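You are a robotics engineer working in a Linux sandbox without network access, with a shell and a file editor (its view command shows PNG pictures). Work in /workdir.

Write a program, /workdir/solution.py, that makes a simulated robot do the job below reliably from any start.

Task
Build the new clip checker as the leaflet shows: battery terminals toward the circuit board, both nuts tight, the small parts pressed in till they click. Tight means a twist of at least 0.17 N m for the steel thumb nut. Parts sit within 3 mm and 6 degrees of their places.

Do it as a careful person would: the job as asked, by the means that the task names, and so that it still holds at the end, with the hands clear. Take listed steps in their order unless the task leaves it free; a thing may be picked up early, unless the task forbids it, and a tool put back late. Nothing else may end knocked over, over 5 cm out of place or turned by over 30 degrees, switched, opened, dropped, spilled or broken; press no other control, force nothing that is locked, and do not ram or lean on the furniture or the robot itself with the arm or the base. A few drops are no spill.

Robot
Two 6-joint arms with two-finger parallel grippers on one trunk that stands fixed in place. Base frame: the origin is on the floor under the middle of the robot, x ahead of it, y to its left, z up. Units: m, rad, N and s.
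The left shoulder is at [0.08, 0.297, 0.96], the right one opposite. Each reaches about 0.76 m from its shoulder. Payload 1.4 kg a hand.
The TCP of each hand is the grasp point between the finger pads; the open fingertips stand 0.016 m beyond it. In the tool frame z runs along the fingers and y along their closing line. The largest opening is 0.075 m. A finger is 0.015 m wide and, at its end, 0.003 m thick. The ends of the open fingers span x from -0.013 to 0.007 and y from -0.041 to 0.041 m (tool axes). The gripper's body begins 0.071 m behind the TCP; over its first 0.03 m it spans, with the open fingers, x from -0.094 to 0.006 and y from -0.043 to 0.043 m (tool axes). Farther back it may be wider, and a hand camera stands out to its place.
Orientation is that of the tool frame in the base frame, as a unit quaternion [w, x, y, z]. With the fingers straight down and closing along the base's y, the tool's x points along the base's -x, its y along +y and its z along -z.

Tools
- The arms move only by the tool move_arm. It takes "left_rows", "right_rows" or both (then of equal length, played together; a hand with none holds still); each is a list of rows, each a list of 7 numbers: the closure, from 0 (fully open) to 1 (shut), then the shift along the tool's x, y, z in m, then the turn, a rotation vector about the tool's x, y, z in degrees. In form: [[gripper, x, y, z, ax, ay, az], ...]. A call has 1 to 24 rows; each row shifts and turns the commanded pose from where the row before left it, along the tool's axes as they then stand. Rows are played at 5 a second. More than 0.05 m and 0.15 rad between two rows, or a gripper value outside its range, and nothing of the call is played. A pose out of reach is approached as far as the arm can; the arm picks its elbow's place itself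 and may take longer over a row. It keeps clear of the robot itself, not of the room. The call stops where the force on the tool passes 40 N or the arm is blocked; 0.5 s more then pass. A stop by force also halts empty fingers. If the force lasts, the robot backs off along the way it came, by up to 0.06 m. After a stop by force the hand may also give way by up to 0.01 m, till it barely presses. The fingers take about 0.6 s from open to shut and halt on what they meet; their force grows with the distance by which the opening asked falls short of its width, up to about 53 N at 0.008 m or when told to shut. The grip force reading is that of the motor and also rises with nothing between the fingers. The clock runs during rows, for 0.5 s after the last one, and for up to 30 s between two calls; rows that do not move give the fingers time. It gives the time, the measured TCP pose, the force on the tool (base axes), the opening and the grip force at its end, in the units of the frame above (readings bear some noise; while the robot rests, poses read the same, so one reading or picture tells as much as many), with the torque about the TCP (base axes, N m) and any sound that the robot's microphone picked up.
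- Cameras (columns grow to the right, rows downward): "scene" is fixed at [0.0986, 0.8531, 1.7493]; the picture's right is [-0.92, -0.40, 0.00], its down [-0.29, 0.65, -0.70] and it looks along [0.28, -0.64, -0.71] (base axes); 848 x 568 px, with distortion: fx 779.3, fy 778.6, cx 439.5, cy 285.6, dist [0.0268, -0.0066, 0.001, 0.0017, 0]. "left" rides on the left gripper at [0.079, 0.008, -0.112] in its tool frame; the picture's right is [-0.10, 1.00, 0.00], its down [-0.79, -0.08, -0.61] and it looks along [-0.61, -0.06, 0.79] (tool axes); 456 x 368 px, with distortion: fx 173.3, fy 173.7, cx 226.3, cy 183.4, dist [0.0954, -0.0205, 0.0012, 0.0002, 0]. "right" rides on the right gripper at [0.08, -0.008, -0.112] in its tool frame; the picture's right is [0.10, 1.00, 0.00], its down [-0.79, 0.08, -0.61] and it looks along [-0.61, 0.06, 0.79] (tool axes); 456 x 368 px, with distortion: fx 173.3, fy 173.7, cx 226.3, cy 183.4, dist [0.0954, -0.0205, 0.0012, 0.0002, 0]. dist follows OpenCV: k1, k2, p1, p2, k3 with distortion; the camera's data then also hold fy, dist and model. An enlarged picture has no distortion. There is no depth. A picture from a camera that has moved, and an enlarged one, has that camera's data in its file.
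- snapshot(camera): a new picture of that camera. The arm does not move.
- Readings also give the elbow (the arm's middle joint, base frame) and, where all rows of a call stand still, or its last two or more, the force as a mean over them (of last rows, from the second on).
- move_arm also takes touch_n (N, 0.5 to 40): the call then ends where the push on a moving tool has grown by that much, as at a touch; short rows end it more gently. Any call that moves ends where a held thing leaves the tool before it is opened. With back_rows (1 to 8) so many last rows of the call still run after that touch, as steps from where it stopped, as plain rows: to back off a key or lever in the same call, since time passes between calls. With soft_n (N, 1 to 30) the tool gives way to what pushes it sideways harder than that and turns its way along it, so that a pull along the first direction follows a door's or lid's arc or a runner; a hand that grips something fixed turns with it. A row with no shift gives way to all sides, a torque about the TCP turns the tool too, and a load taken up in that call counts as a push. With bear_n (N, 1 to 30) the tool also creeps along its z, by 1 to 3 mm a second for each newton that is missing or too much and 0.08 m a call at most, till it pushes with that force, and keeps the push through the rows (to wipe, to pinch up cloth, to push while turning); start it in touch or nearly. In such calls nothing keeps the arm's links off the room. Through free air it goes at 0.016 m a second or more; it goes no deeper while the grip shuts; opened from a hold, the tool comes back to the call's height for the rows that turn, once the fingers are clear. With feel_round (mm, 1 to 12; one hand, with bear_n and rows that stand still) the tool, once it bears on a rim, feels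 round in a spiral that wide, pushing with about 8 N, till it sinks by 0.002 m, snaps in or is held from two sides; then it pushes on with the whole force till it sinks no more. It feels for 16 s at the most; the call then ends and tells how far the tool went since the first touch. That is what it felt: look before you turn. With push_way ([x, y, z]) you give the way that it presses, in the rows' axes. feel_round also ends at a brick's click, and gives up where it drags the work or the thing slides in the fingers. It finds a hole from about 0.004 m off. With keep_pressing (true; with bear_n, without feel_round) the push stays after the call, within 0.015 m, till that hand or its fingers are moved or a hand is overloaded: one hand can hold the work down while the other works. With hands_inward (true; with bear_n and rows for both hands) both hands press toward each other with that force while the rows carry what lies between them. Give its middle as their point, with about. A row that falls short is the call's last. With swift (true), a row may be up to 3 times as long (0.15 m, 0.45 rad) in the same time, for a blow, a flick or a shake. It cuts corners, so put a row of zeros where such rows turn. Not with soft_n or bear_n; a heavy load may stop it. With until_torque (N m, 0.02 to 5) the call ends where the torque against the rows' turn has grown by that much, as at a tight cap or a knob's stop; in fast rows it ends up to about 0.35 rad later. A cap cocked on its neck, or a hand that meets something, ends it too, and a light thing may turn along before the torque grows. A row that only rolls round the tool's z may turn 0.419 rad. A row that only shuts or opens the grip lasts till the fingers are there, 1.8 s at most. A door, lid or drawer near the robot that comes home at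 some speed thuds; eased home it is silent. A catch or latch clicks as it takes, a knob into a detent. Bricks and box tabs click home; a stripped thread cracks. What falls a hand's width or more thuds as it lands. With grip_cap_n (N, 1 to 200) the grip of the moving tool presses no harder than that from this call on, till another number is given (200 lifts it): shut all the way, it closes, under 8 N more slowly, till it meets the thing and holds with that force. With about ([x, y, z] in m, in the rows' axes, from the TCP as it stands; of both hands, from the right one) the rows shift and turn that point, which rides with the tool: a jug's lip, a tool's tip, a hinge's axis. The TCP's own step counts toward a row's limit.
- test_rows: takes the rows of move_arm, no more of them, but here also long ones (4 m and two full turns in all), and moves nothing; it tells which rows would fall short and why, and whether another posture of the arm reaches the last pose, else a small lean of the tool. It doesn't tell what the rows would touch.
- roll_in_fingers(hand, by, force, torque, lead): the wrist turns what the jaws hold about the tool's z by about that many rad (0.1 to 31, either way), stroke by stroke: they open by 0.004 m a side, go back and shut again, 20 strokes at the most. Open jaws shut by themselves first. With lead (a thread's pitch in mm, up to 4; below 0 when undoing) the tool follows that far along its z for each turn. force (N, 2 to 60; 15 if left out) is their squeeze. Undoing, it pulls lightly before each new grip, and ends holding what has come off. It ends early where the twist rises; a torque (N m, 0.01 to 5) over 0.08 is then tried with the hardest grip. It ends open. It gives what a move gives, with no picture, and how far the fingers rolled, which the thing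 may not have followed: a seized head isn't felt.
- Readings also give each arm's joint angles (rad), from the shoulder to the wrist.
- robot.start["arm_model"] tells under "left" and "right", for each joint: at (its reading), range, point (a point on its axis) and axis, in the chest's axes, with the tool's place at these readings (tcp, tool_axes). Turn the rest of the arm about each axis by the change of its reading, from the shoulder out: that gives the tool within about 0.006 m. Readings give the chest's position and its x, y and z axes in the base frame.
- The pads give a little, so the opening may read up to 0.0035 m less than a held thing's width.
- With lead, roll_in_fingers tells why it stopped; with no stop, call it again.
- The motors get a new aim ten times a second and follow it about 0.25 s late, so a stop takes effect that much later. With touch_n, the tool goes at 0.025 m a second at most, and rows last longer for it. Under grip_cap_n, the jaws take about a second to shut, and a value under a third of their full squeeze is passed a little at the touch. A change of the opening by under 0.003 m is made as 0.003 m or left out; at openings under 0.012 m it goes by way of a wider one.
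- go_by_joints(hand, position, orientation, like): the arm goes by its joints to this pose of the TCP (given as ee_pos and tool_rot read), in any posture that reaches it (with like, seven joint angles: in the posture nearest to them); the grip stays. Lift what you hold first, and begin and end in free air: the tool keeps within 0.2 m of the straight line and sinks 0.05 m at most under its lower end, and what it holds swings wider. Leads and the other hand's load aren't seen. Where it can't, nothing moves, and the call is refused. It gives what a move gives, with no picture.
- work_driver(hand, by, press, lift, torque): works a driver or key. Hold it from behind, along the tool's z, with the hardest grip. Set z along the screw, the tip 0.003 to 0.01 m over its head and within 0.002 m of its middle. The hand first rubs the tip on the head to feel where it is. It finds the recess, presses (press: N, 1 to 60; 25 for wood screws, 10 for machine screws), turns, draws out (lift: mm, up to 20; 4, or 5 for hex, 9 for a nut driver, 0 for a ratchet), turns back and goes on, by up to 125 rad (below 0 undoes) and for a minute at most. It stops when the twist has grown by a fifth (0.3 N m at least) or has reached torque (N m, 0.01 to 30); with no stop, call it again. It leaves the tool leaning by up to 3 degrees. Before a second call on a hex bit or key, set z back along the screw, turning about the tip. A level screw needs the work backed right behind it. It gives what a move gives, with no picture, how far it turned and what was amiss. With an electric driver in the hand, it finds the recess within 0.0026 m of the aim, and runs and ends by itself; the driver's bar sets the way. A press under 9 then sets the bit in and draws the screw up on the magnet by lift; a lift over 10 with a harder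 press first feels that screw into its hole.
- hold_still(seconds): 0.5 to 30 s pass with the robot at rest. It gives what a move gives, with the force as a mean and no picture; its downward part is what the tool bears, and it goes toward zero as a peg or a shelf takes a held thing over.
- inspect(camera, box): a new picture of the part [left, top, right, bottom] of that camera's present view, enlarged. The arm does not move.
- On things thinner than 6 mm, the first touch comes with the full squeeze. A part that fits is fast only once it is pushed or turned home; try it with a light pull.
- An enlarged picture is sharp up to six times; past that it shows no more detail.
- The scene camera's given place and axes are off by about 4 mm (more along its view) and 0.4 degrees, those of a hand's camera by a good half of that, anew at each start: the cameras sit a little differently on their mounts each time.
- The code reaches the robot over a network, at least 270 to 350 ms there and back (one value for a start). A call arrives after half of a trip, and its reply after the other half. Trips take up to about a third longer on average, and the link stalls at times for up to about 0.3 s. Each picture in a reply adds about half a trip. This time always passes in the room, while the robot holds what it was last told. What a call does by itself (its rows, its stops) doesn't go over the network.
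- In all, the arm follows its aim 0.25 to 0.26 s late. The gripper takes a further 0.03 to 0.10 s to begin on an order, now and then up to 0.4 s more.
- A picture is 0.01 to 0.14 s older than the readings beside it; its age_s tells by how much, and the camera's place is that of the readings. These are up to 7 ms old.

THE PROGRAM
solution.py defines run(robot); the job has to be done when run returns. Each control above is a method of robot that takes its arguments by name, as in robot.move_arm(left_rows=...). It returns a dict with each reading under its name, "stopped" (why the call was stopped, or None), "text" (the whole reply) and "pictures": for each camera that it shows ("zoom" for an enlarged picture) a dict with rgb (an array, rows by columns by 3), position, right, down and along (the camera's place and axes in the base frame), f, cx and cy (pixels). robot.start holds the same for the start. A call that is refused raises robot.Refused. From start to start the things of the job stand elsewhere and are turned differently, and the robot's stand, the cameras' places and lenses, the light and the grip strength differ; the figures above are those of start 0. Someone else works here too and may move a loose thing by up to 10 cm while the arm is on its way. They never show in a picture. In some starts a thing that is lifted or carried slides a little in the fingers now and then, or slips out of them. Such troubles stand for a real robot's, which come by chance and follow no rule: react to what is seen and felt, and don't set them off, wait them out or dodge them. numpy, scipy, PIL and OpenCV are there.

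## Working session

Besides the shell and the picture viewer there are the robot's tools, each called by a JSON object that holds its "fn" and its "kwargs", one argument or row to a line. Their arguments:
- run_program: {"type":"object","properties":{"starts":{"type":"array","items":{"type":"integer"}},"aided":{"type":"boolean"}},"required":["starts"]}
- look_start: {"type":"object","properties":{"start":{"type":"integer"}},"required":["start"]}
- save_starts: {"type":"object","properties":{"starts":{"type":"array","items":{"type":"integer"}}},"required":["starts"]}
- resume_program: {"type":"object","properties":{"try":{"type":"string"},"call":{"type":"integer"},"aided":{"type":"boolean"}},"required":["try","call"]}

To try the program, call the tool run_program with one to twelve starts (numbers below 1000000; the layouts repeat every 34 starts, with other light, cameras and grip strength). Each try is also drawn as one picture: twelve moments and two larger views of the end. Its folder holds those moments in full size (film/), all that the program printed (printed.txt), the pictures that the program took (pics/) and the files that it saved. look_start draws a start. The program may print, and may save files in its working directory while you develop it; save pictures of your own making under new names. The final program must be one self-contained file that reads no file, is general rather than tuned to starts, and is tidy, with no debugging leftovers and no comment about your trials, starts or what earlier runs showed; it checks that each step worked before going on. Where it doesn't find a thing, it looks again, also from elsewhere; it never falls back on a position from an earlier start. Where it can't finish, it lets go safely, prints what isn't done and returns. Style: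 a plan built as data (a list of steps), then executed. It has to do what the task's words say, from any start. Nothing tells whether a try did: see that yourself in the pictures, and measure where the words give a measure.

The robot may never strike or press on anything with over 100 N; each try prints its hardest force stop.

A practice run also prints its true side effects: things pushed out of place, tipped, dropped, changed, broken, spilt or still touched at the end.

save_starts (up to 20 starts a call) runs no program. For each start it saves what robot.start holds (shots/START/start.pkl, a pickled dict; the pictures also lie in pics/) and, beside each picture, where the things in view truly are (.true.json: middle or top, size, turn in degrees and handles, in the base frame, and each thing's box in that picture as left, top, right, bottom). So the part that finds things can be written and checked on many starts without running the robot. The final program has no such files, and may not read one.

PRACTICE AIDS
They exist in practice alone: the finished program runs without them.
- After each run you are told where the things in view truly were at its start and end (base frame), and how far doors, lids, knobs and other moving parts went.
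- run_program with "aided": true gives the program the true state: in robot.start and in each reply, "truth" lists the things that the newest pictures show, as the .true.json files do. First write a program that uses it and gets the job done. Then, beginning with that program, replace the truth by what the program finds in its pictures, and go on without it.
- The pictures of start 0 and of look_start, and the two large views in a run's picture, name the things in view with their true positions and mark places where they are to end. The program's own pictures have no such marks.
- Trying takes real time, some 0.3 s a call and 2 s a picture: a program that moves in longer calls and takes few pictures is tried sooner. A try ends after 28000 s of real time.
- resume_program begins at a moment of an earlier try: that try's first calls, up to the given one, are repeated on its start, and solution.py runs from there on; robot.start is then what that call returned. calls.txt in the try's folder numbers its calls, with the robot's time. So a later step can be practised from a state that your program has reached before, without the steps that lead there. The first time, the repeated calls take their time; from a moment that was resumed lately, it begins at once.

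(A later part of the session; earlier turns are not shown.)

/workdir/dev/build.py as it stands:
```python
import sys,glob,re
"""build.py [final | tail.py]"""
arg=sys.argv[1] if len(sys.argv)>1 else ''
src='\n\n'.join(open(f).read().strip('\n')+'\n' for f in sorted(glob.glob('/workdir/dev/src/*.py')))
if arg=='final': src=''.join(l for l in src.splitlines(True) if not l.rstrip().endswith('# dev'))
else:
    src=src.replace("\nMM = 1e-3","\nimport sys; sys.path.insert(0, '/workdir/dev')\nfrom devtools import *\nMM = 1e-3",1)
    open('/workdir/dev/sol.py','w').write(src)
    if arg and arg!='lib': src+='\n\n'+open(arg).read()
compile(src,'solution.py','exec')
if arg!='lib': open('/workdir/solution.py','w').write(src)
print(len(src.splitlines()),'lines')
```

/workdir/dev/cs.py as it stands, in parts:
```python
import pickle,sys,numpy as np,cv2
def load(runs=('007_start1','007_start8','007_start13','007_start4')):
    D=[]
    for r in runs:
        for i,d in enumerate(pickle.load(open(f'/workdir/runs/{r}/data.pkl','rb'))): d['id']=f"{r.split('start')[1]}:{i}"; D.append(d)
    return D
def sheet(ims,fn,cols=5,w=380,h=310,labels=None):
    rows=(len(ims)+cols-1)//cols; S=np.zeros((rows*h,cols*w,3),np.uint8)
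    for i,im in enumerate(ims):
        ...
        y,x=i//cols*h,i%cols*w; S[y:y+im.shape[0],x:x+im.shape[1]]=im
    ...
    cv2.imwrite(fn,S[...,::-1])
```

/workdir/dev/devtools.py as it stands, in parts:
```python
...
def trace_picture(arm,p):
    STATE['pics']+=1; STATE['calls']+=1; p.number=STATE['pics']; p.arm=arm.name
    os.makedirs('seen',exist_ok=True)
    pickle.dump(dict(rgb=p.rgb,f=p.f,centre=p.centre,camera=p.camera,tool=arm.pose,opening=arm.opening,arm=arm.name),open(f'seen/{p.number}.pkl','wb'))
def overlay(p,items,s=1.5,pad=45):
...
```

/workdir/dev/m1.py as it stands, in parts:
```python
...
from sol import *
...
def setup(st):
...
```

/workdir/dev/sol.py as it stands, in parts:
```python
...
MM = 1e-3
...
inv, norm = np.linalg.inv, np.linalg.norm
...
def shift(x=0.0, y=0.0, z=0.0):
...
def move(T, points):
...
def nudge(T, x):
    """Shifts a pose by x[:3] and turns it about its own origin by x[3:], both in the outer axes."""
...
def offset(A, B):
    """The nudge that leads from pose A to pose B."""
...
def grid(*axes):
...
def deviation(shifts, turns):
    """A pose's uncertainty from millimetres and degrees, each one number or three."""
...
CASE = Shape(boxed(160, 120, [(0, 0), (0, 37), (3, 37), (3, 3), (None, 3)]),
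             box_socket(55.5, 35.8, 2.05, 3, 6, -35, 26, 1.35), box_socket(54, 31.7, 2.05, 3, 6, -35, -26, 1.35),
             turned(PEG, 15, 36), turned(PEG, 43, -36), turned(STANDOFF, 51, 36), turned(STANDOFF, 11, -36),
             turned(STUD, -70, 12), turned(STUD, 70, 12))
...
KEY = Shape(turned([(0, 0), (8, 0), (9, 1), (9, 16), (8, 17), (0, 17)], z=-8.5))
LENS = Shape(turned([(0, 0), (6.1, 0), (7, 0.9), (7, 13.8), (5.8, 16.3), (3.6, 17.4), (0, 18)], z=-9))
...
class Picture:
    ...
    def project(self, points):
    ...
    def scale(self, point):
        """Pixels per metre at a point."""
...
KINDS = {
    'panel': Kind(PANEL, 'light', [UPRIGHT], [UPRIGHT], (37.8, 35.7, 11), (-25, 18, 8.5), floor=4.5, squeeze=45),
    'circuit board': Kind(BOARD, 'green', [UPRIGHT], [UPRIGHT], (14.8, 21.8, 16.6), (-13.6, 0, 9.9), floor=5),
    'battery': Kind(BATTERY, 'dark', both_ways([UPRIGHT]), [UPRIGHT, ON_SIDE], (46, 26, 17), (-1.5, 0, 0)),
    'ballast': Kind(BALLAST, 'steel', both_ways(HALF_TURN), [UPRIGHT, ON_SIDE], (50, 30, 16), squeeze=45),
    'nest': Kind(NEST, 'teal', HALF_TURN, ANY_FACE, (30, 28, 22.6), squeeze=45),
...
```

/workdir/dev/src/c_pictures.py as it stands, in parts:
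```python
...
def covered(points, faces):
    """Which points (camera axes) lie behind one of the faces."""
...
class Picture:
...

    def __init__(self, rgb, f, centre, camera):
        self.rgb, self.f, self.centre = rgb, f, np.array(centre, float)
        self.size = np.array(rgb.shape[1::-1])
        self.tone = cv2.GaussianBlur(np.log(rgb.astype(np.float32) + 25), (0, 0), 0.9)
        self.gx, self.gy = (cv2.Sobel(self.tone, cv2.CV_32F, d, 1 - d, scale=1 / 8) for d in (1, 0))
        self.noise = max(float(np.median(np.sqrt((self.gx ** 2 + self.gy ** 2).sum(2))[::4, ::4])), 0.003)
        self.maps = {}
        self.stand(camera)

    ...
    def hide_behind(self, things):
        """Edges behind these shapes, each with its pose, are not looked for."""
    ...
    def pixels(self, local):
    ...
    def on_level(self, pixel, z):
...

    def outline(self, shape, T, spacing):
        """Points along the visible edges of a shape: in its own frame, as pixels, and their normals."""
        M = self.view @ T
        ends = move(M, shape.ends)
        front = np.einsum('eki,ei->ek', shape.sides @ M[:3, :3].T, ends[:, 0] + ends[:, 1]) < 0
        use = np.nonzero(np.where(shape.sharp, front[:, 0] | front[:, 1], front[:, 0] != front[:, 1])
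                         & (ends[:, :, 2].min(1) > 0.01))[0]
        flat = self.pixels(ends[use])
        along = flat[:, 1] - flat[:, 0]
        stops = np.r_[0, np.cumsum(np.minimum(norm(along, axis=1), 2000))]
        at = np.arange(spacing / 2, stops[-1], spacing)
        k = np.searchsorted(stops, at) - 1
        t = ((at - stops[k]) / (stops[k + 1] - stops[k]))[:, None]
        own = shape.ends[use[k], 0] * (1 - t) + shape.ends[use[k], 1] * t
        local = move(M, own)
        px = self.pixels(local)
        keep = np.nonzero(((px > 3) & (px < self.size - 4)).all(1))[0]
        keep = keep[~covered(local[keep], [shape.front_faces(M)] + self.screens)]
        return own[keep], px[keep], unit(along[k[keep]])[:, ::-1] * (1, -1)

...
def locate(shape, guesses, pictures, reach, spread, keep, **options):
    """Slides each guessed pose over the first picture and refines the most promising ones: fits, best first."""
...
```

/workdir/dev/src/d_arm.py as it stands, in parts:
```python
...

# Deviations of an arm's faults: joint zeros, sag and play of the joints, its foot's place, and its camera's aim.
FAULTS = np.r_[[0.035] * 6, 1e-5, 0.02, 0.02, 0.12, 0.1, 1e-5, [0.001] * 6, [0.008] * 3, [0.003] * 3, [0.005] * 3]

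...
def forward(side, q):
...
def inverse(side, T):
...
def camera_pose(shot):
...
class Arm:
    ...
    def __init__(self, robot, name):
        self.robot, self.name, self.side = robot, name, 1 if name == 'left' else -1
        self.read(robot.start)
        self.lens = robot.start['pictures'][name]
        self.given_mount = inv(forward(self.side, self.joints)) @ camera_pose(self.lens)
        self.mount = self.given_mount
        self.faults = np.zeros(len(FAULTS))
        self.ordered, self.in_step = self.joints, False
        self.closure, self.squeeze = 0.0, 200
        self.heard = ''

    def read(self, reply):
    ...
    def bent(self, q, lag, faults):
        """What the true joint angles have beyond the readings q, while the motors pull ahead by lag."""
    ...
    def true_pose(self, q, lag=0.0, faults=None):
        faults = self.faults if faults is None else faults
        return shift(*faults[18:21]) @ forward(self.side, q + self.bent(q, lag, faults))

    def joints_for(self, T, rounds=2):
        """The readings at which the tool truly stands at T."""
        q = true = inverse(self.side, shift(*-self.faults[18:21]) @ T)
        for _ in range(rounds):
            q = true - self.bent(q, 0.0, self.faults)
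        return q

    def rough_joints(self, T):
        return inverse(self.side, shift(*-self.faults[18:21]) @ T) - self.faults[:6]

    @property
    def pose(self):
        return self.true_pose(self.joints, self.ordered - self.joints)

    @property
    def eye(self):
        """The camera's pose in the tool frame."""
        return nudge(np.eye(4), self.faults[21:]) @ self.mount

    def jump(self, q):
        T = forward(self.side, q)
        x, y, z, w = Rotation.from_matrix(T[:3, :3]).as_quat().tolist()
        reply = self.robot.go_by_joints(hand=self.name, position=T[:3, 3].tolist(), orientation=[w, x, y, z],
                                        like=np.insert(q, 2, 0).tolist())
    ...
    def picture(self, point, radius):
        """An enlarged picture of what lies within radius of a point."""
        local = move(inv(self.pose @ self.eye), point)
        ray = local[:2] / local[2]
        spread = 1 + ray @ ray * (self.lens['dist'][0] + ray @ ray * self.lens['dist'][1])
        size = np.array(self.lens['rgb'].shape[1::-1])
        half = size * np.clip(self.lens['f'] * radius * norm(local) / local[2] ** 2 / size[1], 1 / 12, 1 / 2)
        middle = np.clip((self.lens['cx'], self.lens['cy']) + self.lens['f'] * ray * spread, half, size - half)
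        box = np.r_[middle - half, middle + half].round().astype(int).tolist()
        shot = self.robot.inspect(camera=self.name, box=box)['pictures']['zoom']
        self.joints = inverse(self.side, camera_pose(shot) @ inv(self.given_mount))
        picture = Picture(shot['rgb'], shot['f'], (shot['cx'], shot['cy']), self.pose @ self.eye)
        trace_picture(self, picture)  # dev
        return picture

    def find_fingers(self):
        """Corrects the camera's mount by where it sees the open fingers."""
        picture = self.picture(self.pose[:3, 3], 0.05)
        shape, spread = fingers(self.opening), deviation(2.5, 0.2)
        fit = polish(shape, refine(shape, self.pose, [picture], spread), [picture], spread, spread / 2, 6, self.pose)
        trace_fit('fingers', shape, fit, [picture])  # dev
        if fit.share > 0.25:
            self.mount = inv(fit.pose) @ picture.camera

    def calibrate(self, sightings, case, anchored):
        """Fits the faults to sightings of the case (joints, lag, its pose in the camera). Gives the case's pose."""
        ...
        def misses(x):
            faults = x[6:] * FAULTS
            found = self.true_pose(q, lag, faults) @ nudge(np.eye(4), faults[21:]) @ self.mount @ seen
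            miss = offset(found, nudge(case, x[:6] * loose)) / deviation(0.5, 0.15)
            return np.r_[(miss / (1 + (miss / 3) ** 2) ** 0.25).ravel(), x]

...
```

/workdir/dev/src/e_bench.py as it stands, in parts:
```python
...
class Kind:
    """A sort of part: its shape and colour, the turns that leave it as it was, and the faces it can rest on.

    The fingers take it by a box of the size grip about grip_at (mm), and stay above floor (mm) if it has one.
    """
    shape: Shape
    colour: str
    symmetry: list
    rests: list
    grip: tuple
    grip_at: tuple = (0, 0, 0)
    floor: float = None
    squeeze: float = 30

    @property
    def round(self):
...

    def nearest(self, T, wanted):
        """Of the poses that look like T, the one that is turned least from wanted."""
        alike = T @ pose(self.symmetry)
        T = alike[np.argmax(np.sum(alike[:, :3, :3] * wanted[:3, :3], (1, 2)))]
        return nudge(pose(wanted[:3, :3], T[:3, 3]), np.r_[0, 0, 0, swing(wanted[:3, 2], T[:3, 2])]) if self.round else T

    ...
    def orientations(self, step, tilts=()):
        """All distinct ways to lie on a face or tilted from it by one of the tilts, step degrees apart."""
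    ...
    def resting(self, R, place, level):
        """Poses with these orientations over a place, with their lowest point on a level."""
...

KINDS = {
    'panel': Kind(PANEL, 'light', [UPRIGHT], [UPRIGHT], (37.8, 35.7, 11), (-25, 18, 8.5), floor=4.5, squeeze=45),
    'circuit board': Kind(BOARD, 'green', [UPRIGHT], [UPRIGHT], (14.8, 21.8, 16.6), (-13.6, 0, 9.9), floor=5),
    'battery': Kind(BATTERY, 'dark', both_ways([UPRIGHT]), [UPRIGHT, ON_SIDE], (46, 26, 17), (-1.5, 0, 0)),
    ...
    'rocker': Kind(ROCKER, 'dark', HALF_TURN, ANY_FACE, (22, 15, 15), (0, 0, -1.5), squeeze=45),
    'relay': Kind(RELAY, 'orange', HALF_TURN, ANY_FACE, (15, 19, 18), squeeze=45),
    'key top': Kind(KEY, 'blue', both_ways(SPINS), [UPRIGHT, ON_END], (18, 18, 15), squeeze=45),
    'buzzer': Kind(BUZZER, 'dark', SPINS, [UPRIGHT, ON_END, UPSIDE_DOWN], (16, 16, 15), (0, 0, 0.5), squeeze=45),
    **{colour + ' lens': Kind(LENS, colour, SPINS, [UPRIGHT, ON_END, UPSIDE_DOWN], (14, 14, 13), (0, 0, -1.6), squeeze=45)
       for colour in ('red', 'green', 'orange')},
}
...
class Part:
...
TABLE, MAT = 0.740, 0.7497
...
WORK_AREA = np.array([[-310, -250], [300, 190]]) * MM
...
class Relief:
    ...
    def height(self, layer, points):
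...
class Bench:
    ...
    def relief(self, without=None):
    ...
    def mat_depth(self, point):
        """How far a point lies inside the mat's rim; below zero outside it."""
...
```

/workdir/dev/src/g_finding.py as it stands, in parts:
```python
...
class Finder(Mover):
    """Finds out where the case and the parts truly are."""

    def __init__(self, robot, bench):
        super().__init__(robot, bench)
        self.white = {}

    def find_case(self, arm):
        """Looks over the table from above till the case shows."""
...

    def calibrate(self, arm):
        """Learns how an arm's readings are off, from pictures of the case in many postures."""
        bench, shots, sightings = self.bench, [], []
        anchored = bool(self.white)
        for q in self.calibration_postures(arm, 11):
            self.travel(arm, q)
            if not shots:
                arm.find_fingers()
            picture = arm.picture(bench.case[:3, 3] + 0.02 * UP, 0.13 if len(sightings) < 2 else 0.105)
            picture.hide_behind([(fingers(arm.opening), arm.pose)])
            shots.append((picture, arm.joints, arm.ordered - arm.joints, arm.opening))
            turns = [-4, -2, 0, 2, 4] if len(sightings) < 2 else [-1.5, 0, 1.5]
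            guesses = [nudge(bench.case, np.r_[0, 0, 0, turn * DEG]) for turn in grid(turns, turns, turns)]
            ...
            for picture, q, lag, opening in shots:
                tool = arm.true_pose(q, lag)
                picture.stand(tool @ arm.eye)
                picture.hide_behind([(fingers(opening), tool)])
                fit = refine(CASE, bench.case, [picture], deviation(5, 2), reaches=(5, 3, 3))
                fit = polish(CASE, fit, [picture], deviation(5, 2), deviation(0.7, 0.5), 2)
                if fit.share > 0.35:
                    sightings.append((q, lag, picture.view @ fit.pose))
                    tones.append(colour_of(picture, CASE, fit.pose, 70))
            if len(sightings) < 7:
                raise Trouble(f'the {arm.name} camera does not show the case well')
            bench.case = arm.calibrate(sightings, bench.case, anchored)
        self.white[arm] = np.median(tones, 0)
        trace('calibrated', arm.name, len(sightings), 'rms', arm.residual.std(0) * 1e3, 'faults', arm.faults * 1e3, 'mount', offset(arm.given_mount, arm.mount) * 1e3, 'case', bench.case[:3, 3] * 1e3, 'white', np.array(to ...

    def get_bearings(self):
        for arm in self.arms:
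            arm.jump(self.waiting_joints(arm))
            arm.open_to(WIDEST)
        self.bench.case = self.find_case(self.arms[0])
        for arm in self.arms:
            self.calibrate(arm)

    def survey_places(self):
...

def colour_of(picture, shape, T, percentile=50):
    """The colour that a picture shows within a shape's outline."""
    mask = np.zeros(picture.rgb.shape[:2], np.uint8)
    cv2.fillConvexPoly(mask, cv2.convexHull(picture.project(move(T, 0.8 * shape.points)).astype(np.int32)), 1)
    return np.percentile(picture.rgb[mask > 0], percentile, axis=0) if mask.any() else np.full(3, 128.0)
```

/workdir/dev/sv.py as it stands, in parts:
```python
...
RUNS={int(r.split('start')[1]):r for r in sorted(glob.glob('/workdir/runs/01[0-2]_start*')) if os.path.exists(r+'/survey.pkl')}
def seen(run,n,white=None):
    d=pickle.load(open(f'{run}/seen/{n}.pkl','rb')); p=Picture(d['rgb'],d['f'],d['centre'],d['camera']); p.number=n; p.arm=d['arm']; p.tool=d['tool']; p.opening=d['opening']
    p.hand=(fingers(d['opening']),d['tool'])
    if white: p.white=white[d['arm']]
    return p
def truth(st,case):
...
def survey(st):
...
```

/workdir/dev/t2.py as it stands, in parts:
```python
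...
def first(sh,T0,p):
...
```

View /workdir/dev/v.png

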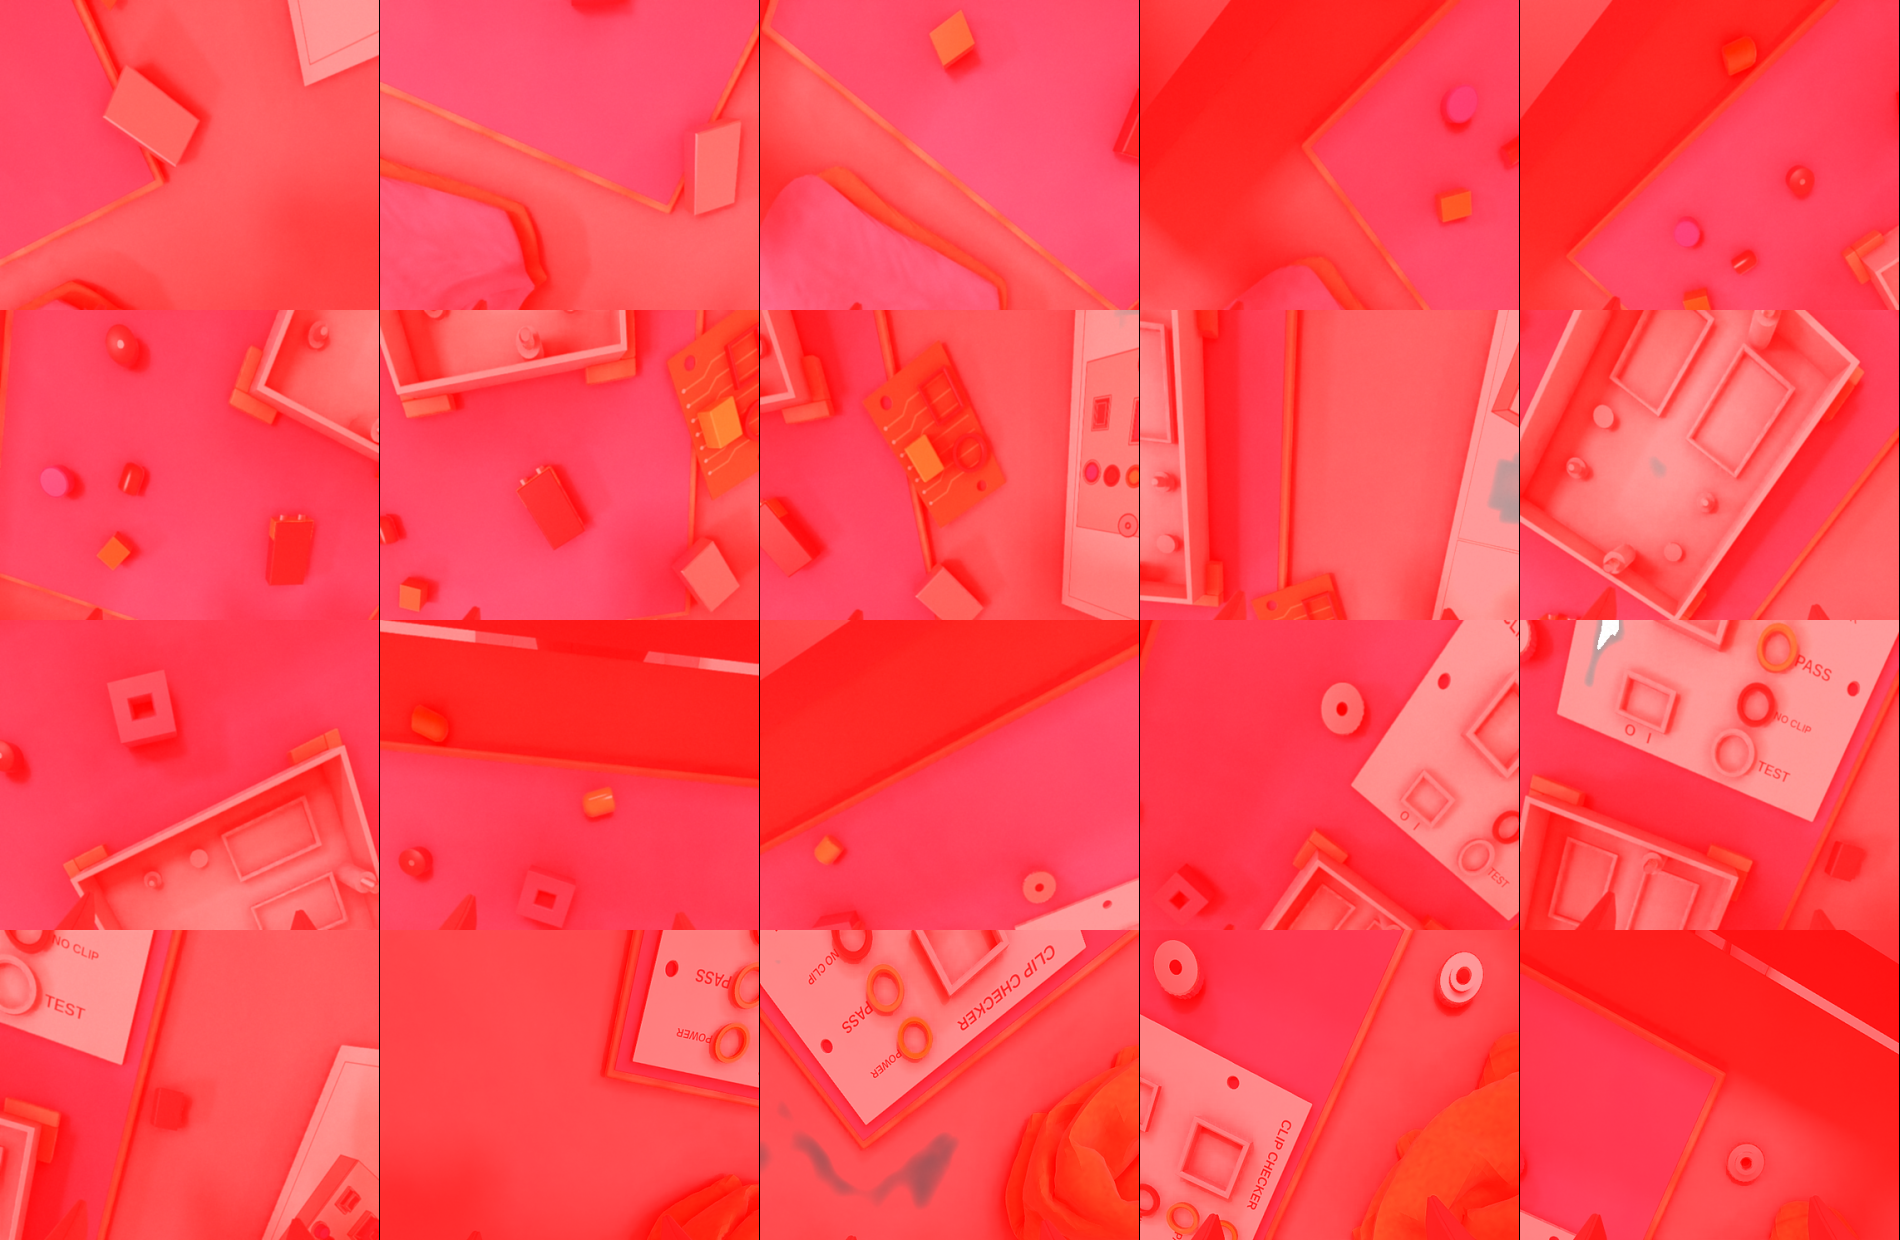

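```bash
cd /workdir/dev; cat > t22.py <<'E'
from sv import *
import collections
A=collections.defaultdict(list)
def patch(p,c,r):
    px=p.project(c); m=np.zeros(p.rgb.shape[:2],np.uint8); cv2.circle(m,tuple(px.astype(int).tolist()),int(r*p.scale(c)),1,-1); return np.median(p.rgb[m>0],0)
for st in RUNS:
    S,P,Tr=survey(st)
    for name,c,t in Tr+[('mat',move(S['case'],np.array([0,-0.075,0])),0),('table',move(S['case'],np.array([0.1,0.17,-0.01])),0)]:
        for p in P:
            px=p.project(c)
            if (px>30).all() and (px<p.size-30).all():
                r=0.005 if name in('mat','table') else min(KINDS[name].shape.high[:2].min()*0.85,0.04)
                l=np.log((patch(p,c,r)+10)/(p.white+10)); A[name].append([l[0]-l[1],l[2]-l[1],l.mean()])
for n,a in A.items():
    a=np.array(a); print(f'{n:14s}',len(a),*[np.percentile(a[:,k],[0,5,50,95,100]) for k in range(3)])
import matplotlib
E
python3 t22.py 2>&1 | head -16
```

```text
ballast        24 [-0.04 -0.    0.03  0.05  0.05] [-0.09 -0.07 -0.04  0.05  0.06] [-0.17 -0.16  0.03  0.53  0.71]
battery        25 [-0.   -0.    0.01  0.03  0.05] [-0.07 -0.04  0.01  0.04  0.06] [-1.23 -1.11 -0.86 -0.29 -0.14]
circuit board  20 [-0.58 -0.57 -0.44 -0.14 -0.14] [-0.5  -0.47 -0.37 -0.21 -0.18] [-1.31 -1.16 -0.92 -0.46 -0.  ]
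panel          27 [0.02 0.02 0.03 0.06 0.07] [-0.05 -0.04 -0.02 -0.    0.01] [-0.38 -0.29 -0.05  0.19  0.25]
relay          25 [0.32 0.35 0.62 0.66 0.66] [-1.02 -0.99 -0.81 -0.37 -0.32] [-0.84 -0.82 -0.33  0.    0.08]
buzzer         19 [-0.01 -0.01  0.01  0.05  0.06] [-0.07 -0.05  0.02  0.04  0.04] [-1.37 -1.33 -0.82 -0.54 -0.35]
nest           30 [-0.32 -0.31 -0.26 -0.16 -0.15] [0.15 0.16 0.21 0.24 0.24] [-0.82 -0.81 -0.53 -0.29 -0.19]
rocker         26 [-0.01 -0.01  0.01  0.02  0.03] [-0.    0.01  0.04  0.05  0.05] [-1.02 -0.93 -0.71 -0.38 -0.19]
key top        30 [-0.56 -0.52 -0.4  -0.07  0.02] [-0.08  0.22  0.53  0.58  0.58] [-0.99 -0.87 -0.43 -0.03  0.28]
orange lens    22 [0.13 0.2  0.37 0.39 0.39] [-1.29 -1.28 -1.07 -0.77 -0.75] [-0.67 -0.65 -0.29 -0.06 -0.03]
green lens     20 [-1.04 -1.   -0.91 -0.63 -0.49] [-0.65 -0.64 -0.61 -0.49 -0.45] [-0.9  -0.79 -0.56 -0.26 -0.21]
red lens       27 [0.86 0.99 1.11 1.25 1.26] [-0.17 -0.15 -0.12 -0.06 -0.04] [-0.9  -0.75 -0.61 -0.34 -0.26]
nut            50 [-0.04 -0.    0.02  0.06  0.07] [-0.09 -0.07 -0.    0.06  0.08] [-0.69 -0.52  0.01  0.58  0.74]
mat            28 [-0.26 -0.26 -0.25 -0.    0.  ] [-0.05 -0.01  0.3   0.31  0.33] [-0.79 -0.69 -0.48 -0.13 -0.1 ]
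table          15 [-0.51 -0.51 -0.01  0.01  0.01] [-0.41 -0.4   0.03  0.04  0.05] [-0.99 -0.9  -0.41 -0.11 -0.07]
Traceback (most recent call last):
```

```bash
cd /workdir/dev; python3 - <<'E'
import re
p='src/c_pictures.py'; s=open(p).read()
s=s.replace('''    def __init__(self, rgb, f, centre, camera):
        self.rgb, self.f, self.centre = rgb, f, np.array(centre, float)
''','''    def __init__(self, rgb, f, centre, camera, white):
        self.rgb, self.f, self.centre, self.white = rgb, f, np.array(centre, float), white
''')
s=s.replace('''    def outline(self, shape, T, spacing):''','''    def shows(self, point, border):
        """Whether a point is in plain view, with a border (m) round it."""
        local, rim = move(self.view, point), border * self.scale(point)
        px = self.pixels(local)
        return (local[2] > 0 and (px > rim).all() and (px < self.size - rim).all()
                and not (self.screens and covered(local[None], self.screens)[0]))

    def colour(self, points, percentile=50):
        """The colour within the outline of these points."""
        mask = np.zeros(self.rgb.shape[:2], np.uint8)
        cv2.fillConvexPoly(mask, cv2.convexHull(self.project(points).astype(np.int32)), 1)
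        return np.percentile(self.rgb[mask > 0], percentile, axis=0) if mask.any() else self.white

    def tint(self, points):
        """How much redder and bluer than white the picture is there."""
        level = np.log((self.colour(points) + 10) / (self.white + 10))
        return level[::2] - level[1]

    @lru_cache(64)
    def spots(self, size):
        """Points over the bench where edges of several directions lie within about size (m): things may be there."""
        scale = self.scale(self.on_level(self.size / 2, MAT))
        xx, yy, xy = ((a * b).sum(2) for a, b in ((self.gx, self.gx), (self.gy, self.gy), (self.gx, self.gy)))
        weight = (xx + yy) / (xx + yy + (3 * self.noise) ** 2) ** 2
        shrink = max(1, size * scale / 4)
        xx, yy, xy = (cv2.GaussianBlur(cv2.resize(t * weight, None, None, 1 / shrink, 1 / shrink, cv2.INTER_AREA),
                                       (0, 0), size * scale / shrink) for t in (xx, yy, xy))
        corner = (xx + yy) / 2 - np.hypot((xx - yy) / 2, xy)
        least = 1.5 * np.median(corner) + 0.09 * (5.5 * MM / size) ** 0.8 * (1700 / scale) ** 0.3 * 0.55
        rows, cols = np.nonzero((corner == cv2.dilate(corner, np.ones((7, 7)))) & (corner > min(least, 0.08)))
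        return [self.on_level((np.array(px) + 0.5) * shrink, MAT + 5 * MM) for px in zip(cols, rows)]

    def outline(self, shape, T, spacing):''')
open(p,'w').write(s)
p='src/d_arm.py'; s=open(p).read()
s=s.replace("self.pose @ self.eye)\n        trace_picture","self.pose @ self.eye, self.white)\n        trace_picture")
s=s.replace("        self.heard = ''\n","        self.heard, self.white = '', np.full(3, 128.0)\n")
s=s.replace("""        self.given_mount = inv(forward(self.side, self.joints)) @ camera_pose(self.lens)
        self.mount = self.given_mount
""","""        self.given_eye = self.eye = inv(forward(self.side, self.joints)) @ camera_pose(self.lens)
""")
s=s.replace('''    @property
    def eye(self):
        """The camera's pose in the tool frame."""
        return nudge(np.eye(4), self.faults[21:]) @ self.mount

''','')
s=s.replace("inv(self.given_mount)","inv(self.given_eye)").replace("self.mount = inv(fit.pose)","self.eye = inv(fit.pose)")
s=s.replace("self.true_pose(q, lag, faults) @ nudge(np.eye(4), faults[21:]) @ self.mount @ seen","self.true_pose(q, lag, faults) @ self.eye @ seen")
s=s.replace("""        return shift(*faults[18:21]) @ forward(self.side, q + self.bent(q, lag, faults))
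""","""        chain = forward(self.side, q + self.bent(q, lag, faults))
        return shift(*faults[18:21]) @ chain @ nudge(np.eye(4), faults[21:])
""")
s=s.replace("q = true = inverse(self.side, shift(*-self.faults[18:21]) @ T)","q = true = inverse(self.side, shift(*-self.faults[18:21]) @ T @ inv(nudge(np.eye(4), self.faults[21:])))")
s=s.replace("its foot's place, and its camera's aim.","its foot's place, and its hand's seat.")
s=s.replace("[0.003] * 3, [0.005] * 3]","[0.002] * 3, [0.005] * 3]")
open(p,'w').write(s)

p='src/e_bench.py'; s=open(p).read()
s=s.replace("    colour: str\n","    tint: tuple\n")
s=s.replace("its shape and colour,","its shape and tint,")
s=s.replace("'light'","GREY").replace("BOARD, 'green'","BOARD, (-0.5, -0.42)").replace("'dark'","GREY").replace("'steel'","GREY").replace("'teal'","(-0.29, 0.23)").replace("RELAY, 'orange'","RELAY, (0.62, -0.88)").replace("KEY, 'blue'","KEY, (-0.46, 0.56)")
s=s.replace("Kind(LENS, colour,","Kind(LENS, tint,").replace("for colour in ('red', 'green', 'orange')}","for colour, tint in (('red', (1.2, -0.13)), ('green', (-0.96, -0.63)), ('orange', (0.37, -1.2)))}")
s=s.replace("KINDS = {","GREY = (0.03, 0.0)\nKINDS = {")
s=s.replace('''    def nearest(self, T, wanted):''','''    def tint_miss(self, tint):
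        """How far a tint is from this kind's, which glare may pale."""
        return norm(tint - np.linspace(0.45, 1.05, 13)[:, None] * self.tint, axis=1).min()

    def nearest(self, T, wanted):''')
open(p,'w').write(s)

p='src/g_finding.py'; s=open(p).read()
s=s.replace('''    def __init__(self, robot, bench):
        super().__init__(robot, bench)
        self.white = {}

''','')
s=s.replace("def calibrate(self, arm):","def calibrate(self, arm, anchored):").replace("        anchored = bool(self.white)\n","")
s=s.replace("colour_of(picture, CASE, fit.pose, 70)","picture.colour(move(fit.pose, 0.8 * CASE.points), 70)")
s=s.replace("self.white[arm] = np.median","arm.white = np.median").replace("offset(arm.given_mount, arm.mount)","offset(arm.given_eye, arm.eye)").replace(", 'white', np.array(tones).round().tolist())",", 'worst', abs(arm.residual[:, :3]).max(1) * 1e3)")
s=s.replace("            self.calibrate(arm)\n","            self.calibrate(arm, anchored=arm is not self.arms[0])\n")
s=s[:s.index("\n\ndef colour_of")]
s+='''
    def guesses(self, kind, spot, step, tilts):
        """Poses in which a part may lie at a spot: flat, or also tilted where the mat's rim is near."""
        depth = self.bench.mat_depth(spot) / (kind.shape.radius + 3 * MM)
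        level = TABLE + (MAT - TABLE) * np.clip(0.6 + depth, 0, 1)
        return kind.resting(kind.orientations(step, tilts if abs(depth) < 1 else ()), spot, level)

    def open_spots(self, pictures, size, relief):
        """Spots in the pictures that nothing known explains, each with the pictures that show it best."""
        found = sorted(((norm(picture.project(spot) / picture.size - 0.5), spot) for picture in pictures
                        for spot in picture.spots(size) if picture.shows(spot, 0.7 * size)), key=lambda pair: pair[0])
        spots = []
        for _, spot in found:
            place = move(inv(self.bench.case), spot)[:2]
            if (relief.height(relief.wide, spot) < MAT + MM and (place > WORK_AREA[0]).all() and (place < WORK_AREA[1]).all()
                    and all(norm(spot - other) > 1.3 * size for other in spots)):
                spots.append(spot)
        return [(spot, sorted((picture for picture in pictures if picture.shows(spot, 0.7 * size)),
                              key=lambda picture: norm(picture.project(spot) / picture.size - 0.5))[:2]) for spot in spots]

    def matches(self, name, spots):
        """Fits of a kind of part at those of the spots that have its colour."""
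        kind = KINDS[name]
        radius, patch = kind.shape.radius, 0.4 * kind.shape.high[:2].min() * np.c_[grid([-1, 1], [-1, 1]), np.zeros(4)]
        for spot, pictures in spots:
            if min(kind.tint_miss(picture.tint(spot + patch)) for picture in pictures) < 0.2:
                guesses = self.guesses(kind, spot, 5 if radius > 0.05 else 10 if radius > 0.025 else 15, (25,) * kind.round)
                spread = deviation((5, 5, 3), 10 if radius < 0.06 else 4)
                fit = locate(kind.shape, guesses, pictures, 0.45 * radius + 4 * MM, spread, 3, slack=1.2 * MM)[0]
                body = move(fit.pose, 0.7 * kind.shape.points)
                miss = min(kind.tint_miss(picture.tint(body)) for picture in pictures)
                trace_match(name, fit, miss, pictures)  # dev
                if fit.share > 0.35 and miss < 0.14:
                    yield name, fit

    def recognise(self, parts, pictures):
        """Gives each of these parts the pose at which the pictures show it, large parts first."""
        for size, least, most in ((30 * MM, 0.06, 1), (18 * MM, 0.04, 0.06), (11 * MM, 0.02, 0.04), (5.5 * MM, 0, 0.02)):
            wanted = [part for part in parts if least < part.kind.shape.radius <= most]
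            spots = self.open_spots(pictures, size, self.bench.relief()) if wanted else []
            fits = [match for name in {part.name for part in wanted} for match in self.matches(name, spots)]
            taken = []
            for name, fit in sorted(fits, key=lambda match: -match[1].worth * match[1].share):
                part = next((part for part in wanted if part.name == name and part not in taken), None)
                if part and all(norm(fit.pose[:2, 3] - other.pose[:2, 3]) > 1.3 * other.kind.shape.high[:2].min() for other in taken):
                    part.pose = fit.pose
                    taken.append(part)
                    part.fit = fit  # dev
'''
open(p,'w').write(s)
s=open('sv.py').read()
s=s.replace("d['centre'],d['camera']);","d['centre'],d['camera'],white[d['arm']] if white else d['white']);").replace("    if white: p.white=white[d['arm']]\n","")
open('sv.py','w').write(s)
s=open('devtools.py').read()
s=s.replace("arm=arm.name),open","arm=arm.name,white=arm.white,joints=arm.joints,ordered=arm.ordered),open")
s+='''MATCHES=[]
def trace_match(name,fit,miss,pictures): MATCHES.append((name,fit,miss,pictures))
'''
open('devtools.py','w').write(s)
E
python3 build.py lib
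cat > t23.py <<'E'
from sv import *
from m1 import setup
for st in [int(a) for a in sys.argv[1:]] or RUNS:
    S,P,Tr=survey(st); m,b=setup(st); b.case=S['case']; b.parts=[Part(n) for n in list(KINDS)+['nut']]
    for p in P: p.hide_behind([(CASE,b.case),p.hand])
    F=Finder(m,b); t=time.time(); MATCHES.clear(); F.recognise(b.parts,P); out=[]
    for part in b.parts:
        if part.pose is None: out.append(part.name+' LOST'); continue
        c=move(part.pose,(part.kind.shape.low+part.kind.shape.high)/2)
        d=min(norm(c-x) for n,x,_ in Tr if n==part.name)/MM
        rivals=[f.worth*f.share for n,f,miss,_ in MATCHES if miss<0.14 and f.share>0.35 and ((n==part.name and min(norm(f.pose[:2,3]-x[:2]) for n2,x,_ in Tr if n2==n)>0.02) or (n!=part.name and norm(f.pose[:2,3]-part.pose[:2,3])<0.01))]
        out.append(f"{part.name[:4]} {part.fit.share:.2f}"+(f' r{max(rivals)/part.fit.worth/part.fit.share:.1f}' if rivals and max(rivals)>0.45*part.fit.worth*part.fit.share else '')+(f' D{d:.0f}' if d>4.5 else ''))
    print(st,f'{time.time()-t:.0f}s n{len(MATCHES)}',' | '.join(out),flush=True)
E
(python3 t23.py 0 1 4 5 6 8 > /tmp/a.txt 2>&1 & python3 t23.py 10 11 12 13 15 > /tmp/b.txt 2>&1; wait); cat /tmp/a.txt /tmp/b.txt
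```

```text
1061 lines
0 16s n164 pane 0.65 D5 | circ 0.41 D19 | batt 0.46 r0.5 D18 | ball 0.48 r0.5 D6 | nest 0.62 D5 | nut 0.71 D5 | rock 0.62 D6 | rela 0.57 D6 | key  0.49 | buzz 0.54 r0.9 | red  0.48 | gree 0.66 r0.6 D5 | oran 0.47 | nut 0.62
1 14s n133 pane 0.53 | circ 0.56 | batt 0.46 r1.8 D5 | ball 0.67 r0.6 D6 | nest 0.57 r0.7 | nut 0.61 | rock 0.45 | rela 0.38 | key  0.50 | buzz 0.65 | red  0.62 | gree 0.55 | oran 0.70 | nut 0.58
4 26s n248 panel LOST | circ 0.58 | batt 0.58 | ball 0.58 D5 | nest 0.38 r1.0 D508 | nut 0.61 | rock 0.60 r0.9 | rela 0.53 | key  0.55 | buzz 0.52 r1.0 D418 | red  0.60 | gree 0.66 | oran 0.69 | nut 0.58
5 18s n164 pane 0.56 | circuit board LOST | batt 0.50 r0.9 D6 | ball 0.57 | nest 0.62 D5 | nut 0.66 D5 | rock 0.49 D5 | rela 0.67 D7 | key  0.56 | buzz 0.44 r1.1 | red  0.71 D5 | gree 0.67 r0.6 D6 | oran 0.54 | nut 0.58 r0.5 D5
6 13s n112 pane 0.63 | circ 0.62 | batt 0.66 r0.5 D5 | ball 0.62 r0.5 | nest 0.59 | nut 0.63 | rock 0.48 r0.7 D6 | rela 0.56 D5 | key  0.57 | buzz 0.45 r1.6 D518 | red  0.65 | gree 0.62 | oran 0.63 | nut 0.40 r1.0 D214
8 15s n131 pane 0.42 | circ 0.60 | batt 0.64 r0.5 D5 | ball 0.47 r0.9 | nest 0.70 | nut 0.56 r0.6 D5 | rock 0.55 r0.7 D5 | rela 0.57 | key  0.65 | buzz 0.66 r0.9 | red  0.65 | gree 0.57 | oran 0.74 | nut 0.65 r0.8 D5
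10 15s n131 pane 0.43 | circ 0.56 D6 | batt 0.57 r0.7 D5 | ball 0.45 r1.2 D11 | nest 0.71 | nut 0.58 | rock 0.53 | rela 0.56 | key  0.53 | buzz 0.43 r1.0 | red  0.66 D5 | gree 0.59 r0.8 | oran 0.64 | nut 0.38 r1.0 D218
11 15s n139 pane 0.70 | circ 0.61 | batt 0.64 r1.0 | ball 0.70 r0.6 | nest LOST | nut 0.66 | rock 0.56 | rela 0.60 | key  0.57 | buzz 0.65 | red  0.67 | gree 0.64 | oran 0.70 | nut LOST
12 23s n197 pane 0.58 | circ 0.68 D9 | batt 0.50 r0.9 D5 | ball 0.47 r0.9 | nest 0.64 | nut 0.62 | rock 0.53 D5 | rela 0.55 | key  0.42 r0.7 | buzz 0.48 r0.8 | red lens LOST | gree 0.60 D6 | oran 0.64 | nut 0.61 D5
13 16s n148 pane 0.69 | circ 0.65 | batt 0.65 r0.6 | ball 0.64 r0.6 | nest 0.70 | nut 0.70 | rock 0.61 | rela 0.76 | key  0.36 | buzz 0.56 r1.0 | red  0.59 | gree 0.66 r0.6 | oran 0.62 | nut 0.66
15 16s n138 pane 0.61 | circ 0.66 D5 | batt 0.72 r0.5 | ball 0.48 r1.3 D10 | nest 0.64 r0.8 | nut 0.62 | rock 0.52 | rela 0.59 | key  0.56 | buzz 0.52 r0.8 D5 | red  0.50 D5 | gree 0.47 D5 | oran 0.66 D6 | nut 0.46 r0.5
```

```bash
cd /workdir/dev; cat > t24.py <<'E'
from sv import *
from m1 import setup
ims=[];labs=[]
for arg in sys.argv[1:]:
    st,names=arg.split(':'); st=int(st)
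    S,P,Tr=survey(st); m,b=setup(st); b.case=S['case']; b.parts=[Part(n) for n in list(KINDS)+['nut']]
    for p in P: p.hide_behind([(CASE,b.case),p.hand])
    F=Finder(m,b); MATCHES.clear(); F.recognise(b.parts,P)
    for nm in names.split(','):
      for n,x,_ in Tr:
        if not n.startswith(nm): continue
        r=KINDS[n].shape.radius
        near=sorted([(f.worth*f.share,n2,f,miss,pp) for n2,f,miss,pp in MATCHES if norm(f.pose[:2,3]-x[:2])<r*0.8+0.006],key=lambda a:-a[0])
        print(st,n,[(n2,round(w),round(f.share,2),round(miss,2)) for w,n2,f,miss,pp in near[:5]])
        own=[a for a in near if a[1]==n]
        pics=own[0][4] if own else sorted([p for p in P if p.shows(x,0.004)],key=lambda p:norm(p.project(x)/p.size-0.5))[:2]
        for p in pics:
            im=overlay(p,[(KINDS[n].shape,own[0][2].pose)] if own else [(KEY,shift(0,0,0.1)@p.camera@shift(0,0,-1))],2,0)
            for sz,col in((5.5*MM,(0,255,0)),(11*MM,(255,255,0)),(18*MM,(0,255,255)),(30*MM,(255,0,0))):
                for s_ in p.spots(sz): cv2.circle(im,tuple((p.project(s_)*2).astype(int).tolist()),3,col,1)
            c=(p.project(x)*2).astype(int); h=int(max(r*1.4,0.035)*p.scale(x)*2); ims.append(im[max(c[1]-h,0):c[1]+h,max(c[0]-h,0):c[0]+h]); labs.append(f'{st} {n}')
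sheet(ims,'/workdir/dev/v.png',6,310,300,labs)
E
python3 t24.py 4:panel 5:circ 6:buzz,nut 10:nut 11:nest,nut 12:red 0:circ,batt
```

```text
4 panel [('panel', 77, np.float64(0.3), np.float64(0.03)), ('nest', 53, np.float64(0.51), np.float64(0.18)), ('ballast', 40, np.float64(0.42), np.float64(0.01)), ('ballast', 38, np.float64(0.42), np.float64(0.01)), ('rocker', 37, np.float64(0.55), np.float64(0.0))]
5 circuit board [('green lens', 16, np.float64(0.53), np.float64(0.02)), ('green lens', 14, np.float64(0.48), np.float64(0.79)), ('green lens', 11, np.float64(0.47), np.float64(0.8)), ('green lens', 11, np.float64(0.46), np.float64(0.03)), ('green lens', 8, np.float64(0.4), np.float64(0.01))]
6 buzzer [('buzzer', 14, np.float64(0.51), np.float64(0.0)), ('nest', 8, np.float64(0.31), np.float64(0.17)), ('nut', 6, np.float64(0.29), np.float64(0.0)), ('rocker', 6, np.float64(0.32), np.float64(0.01)), ('battery', 5, np.float64(0.27), np.float64(0.03))]
6 nut [('rocker', 23, np.float64(0.43), np.float64(0.02)), ('rocker', 21, np.float64(0.42), np.float64(0.03)), ('nut', 17, np.float64(0.35), np.float64(0.03)), ('nut', 15, np.float64(0.34), np.float64(0.03)), ('buzzer', 15, np.float64(0.45), np.float64(0.05))]
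6 nut [('nut', 63, np.float64(0.63), np.float64(0.0)), ('nut', 62, np.float64(0.63), np.float64(0.01)), ('rocker', 5, np.float64(0.28), np.float64(0.01)), ('rocker', 3, np.float64(0.26), np.float64(0.01)), ('buzzer', 3, np.float64(0.29), np.float64(0.01))]
10 nut [('nut', 46, np.float64(0.58), np.float64(0.0)), ('nut', 46, np.float64(0.57), np.float64(0.0)), ('nut', 46, np.float64(0.58), np.float64(0.0)), ('buzzer', 5, np.float64(0.32), np.float64(0.0)), ('rocker', 4, np.float64(0.27), np.float64(0.0))]
10 nut []
11 nest [('key top', 9, np.float64(0.38), np.float64(0.07)), ('key top', 6, np.float64(0.33), np.float64(0.08)), ('key top', 5, np.float64(0.32), np.float64(0.07)), ('key top', 3, np.float64(0.28), np.float64(0.06)), ('key top', -1, np.float64(0.18), np.float64(0.07))]
11 nut []
11 nut [('nut', 71, np.float64(0.66), np.float64(0.01)), ('ballast', 16, np.float64(0.32), np.float64(0.05)), ('battery', 13, np.float64(0.3), np.float64(0.04)), ('rocker', 10, np.float64(0.34), np.float64(0.01)), ('nest', 8, np.float64(0.3), np.float64(0.18))]
12 red lens [('key top', 12, np.float64(0.41), np.float64(1.13)), ('nest', 0, np.float64(0.21), np.float64(0.01))]
0 circuit board [('circuit board', 86, np.float64(0.41), np.float64(0.05)), ('circuit board', 84, np.float64(0.41), np.float64(0.05)), ('rocker', 23, np.float64(0.44), np.float64(0.69)), ('green lens', 17, np.float64(0.53), np.float64(0.01)), ('green lens', 16, np.float64(0.53), np.float64(0.02))]
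0 battery [('battery', 48, np.float64(0.46), np.float64(0.01)), ('ballast', 26, np.float64(0.38), np.float64(0.01)), ('ballast', 23, np.float64(0.36), np.float64(0.01)), ('battery', 17, np.float64(0.32), np.float64(0.01)), ('nest', 15, np.float64(0.38), np.float64(0.16))]
```

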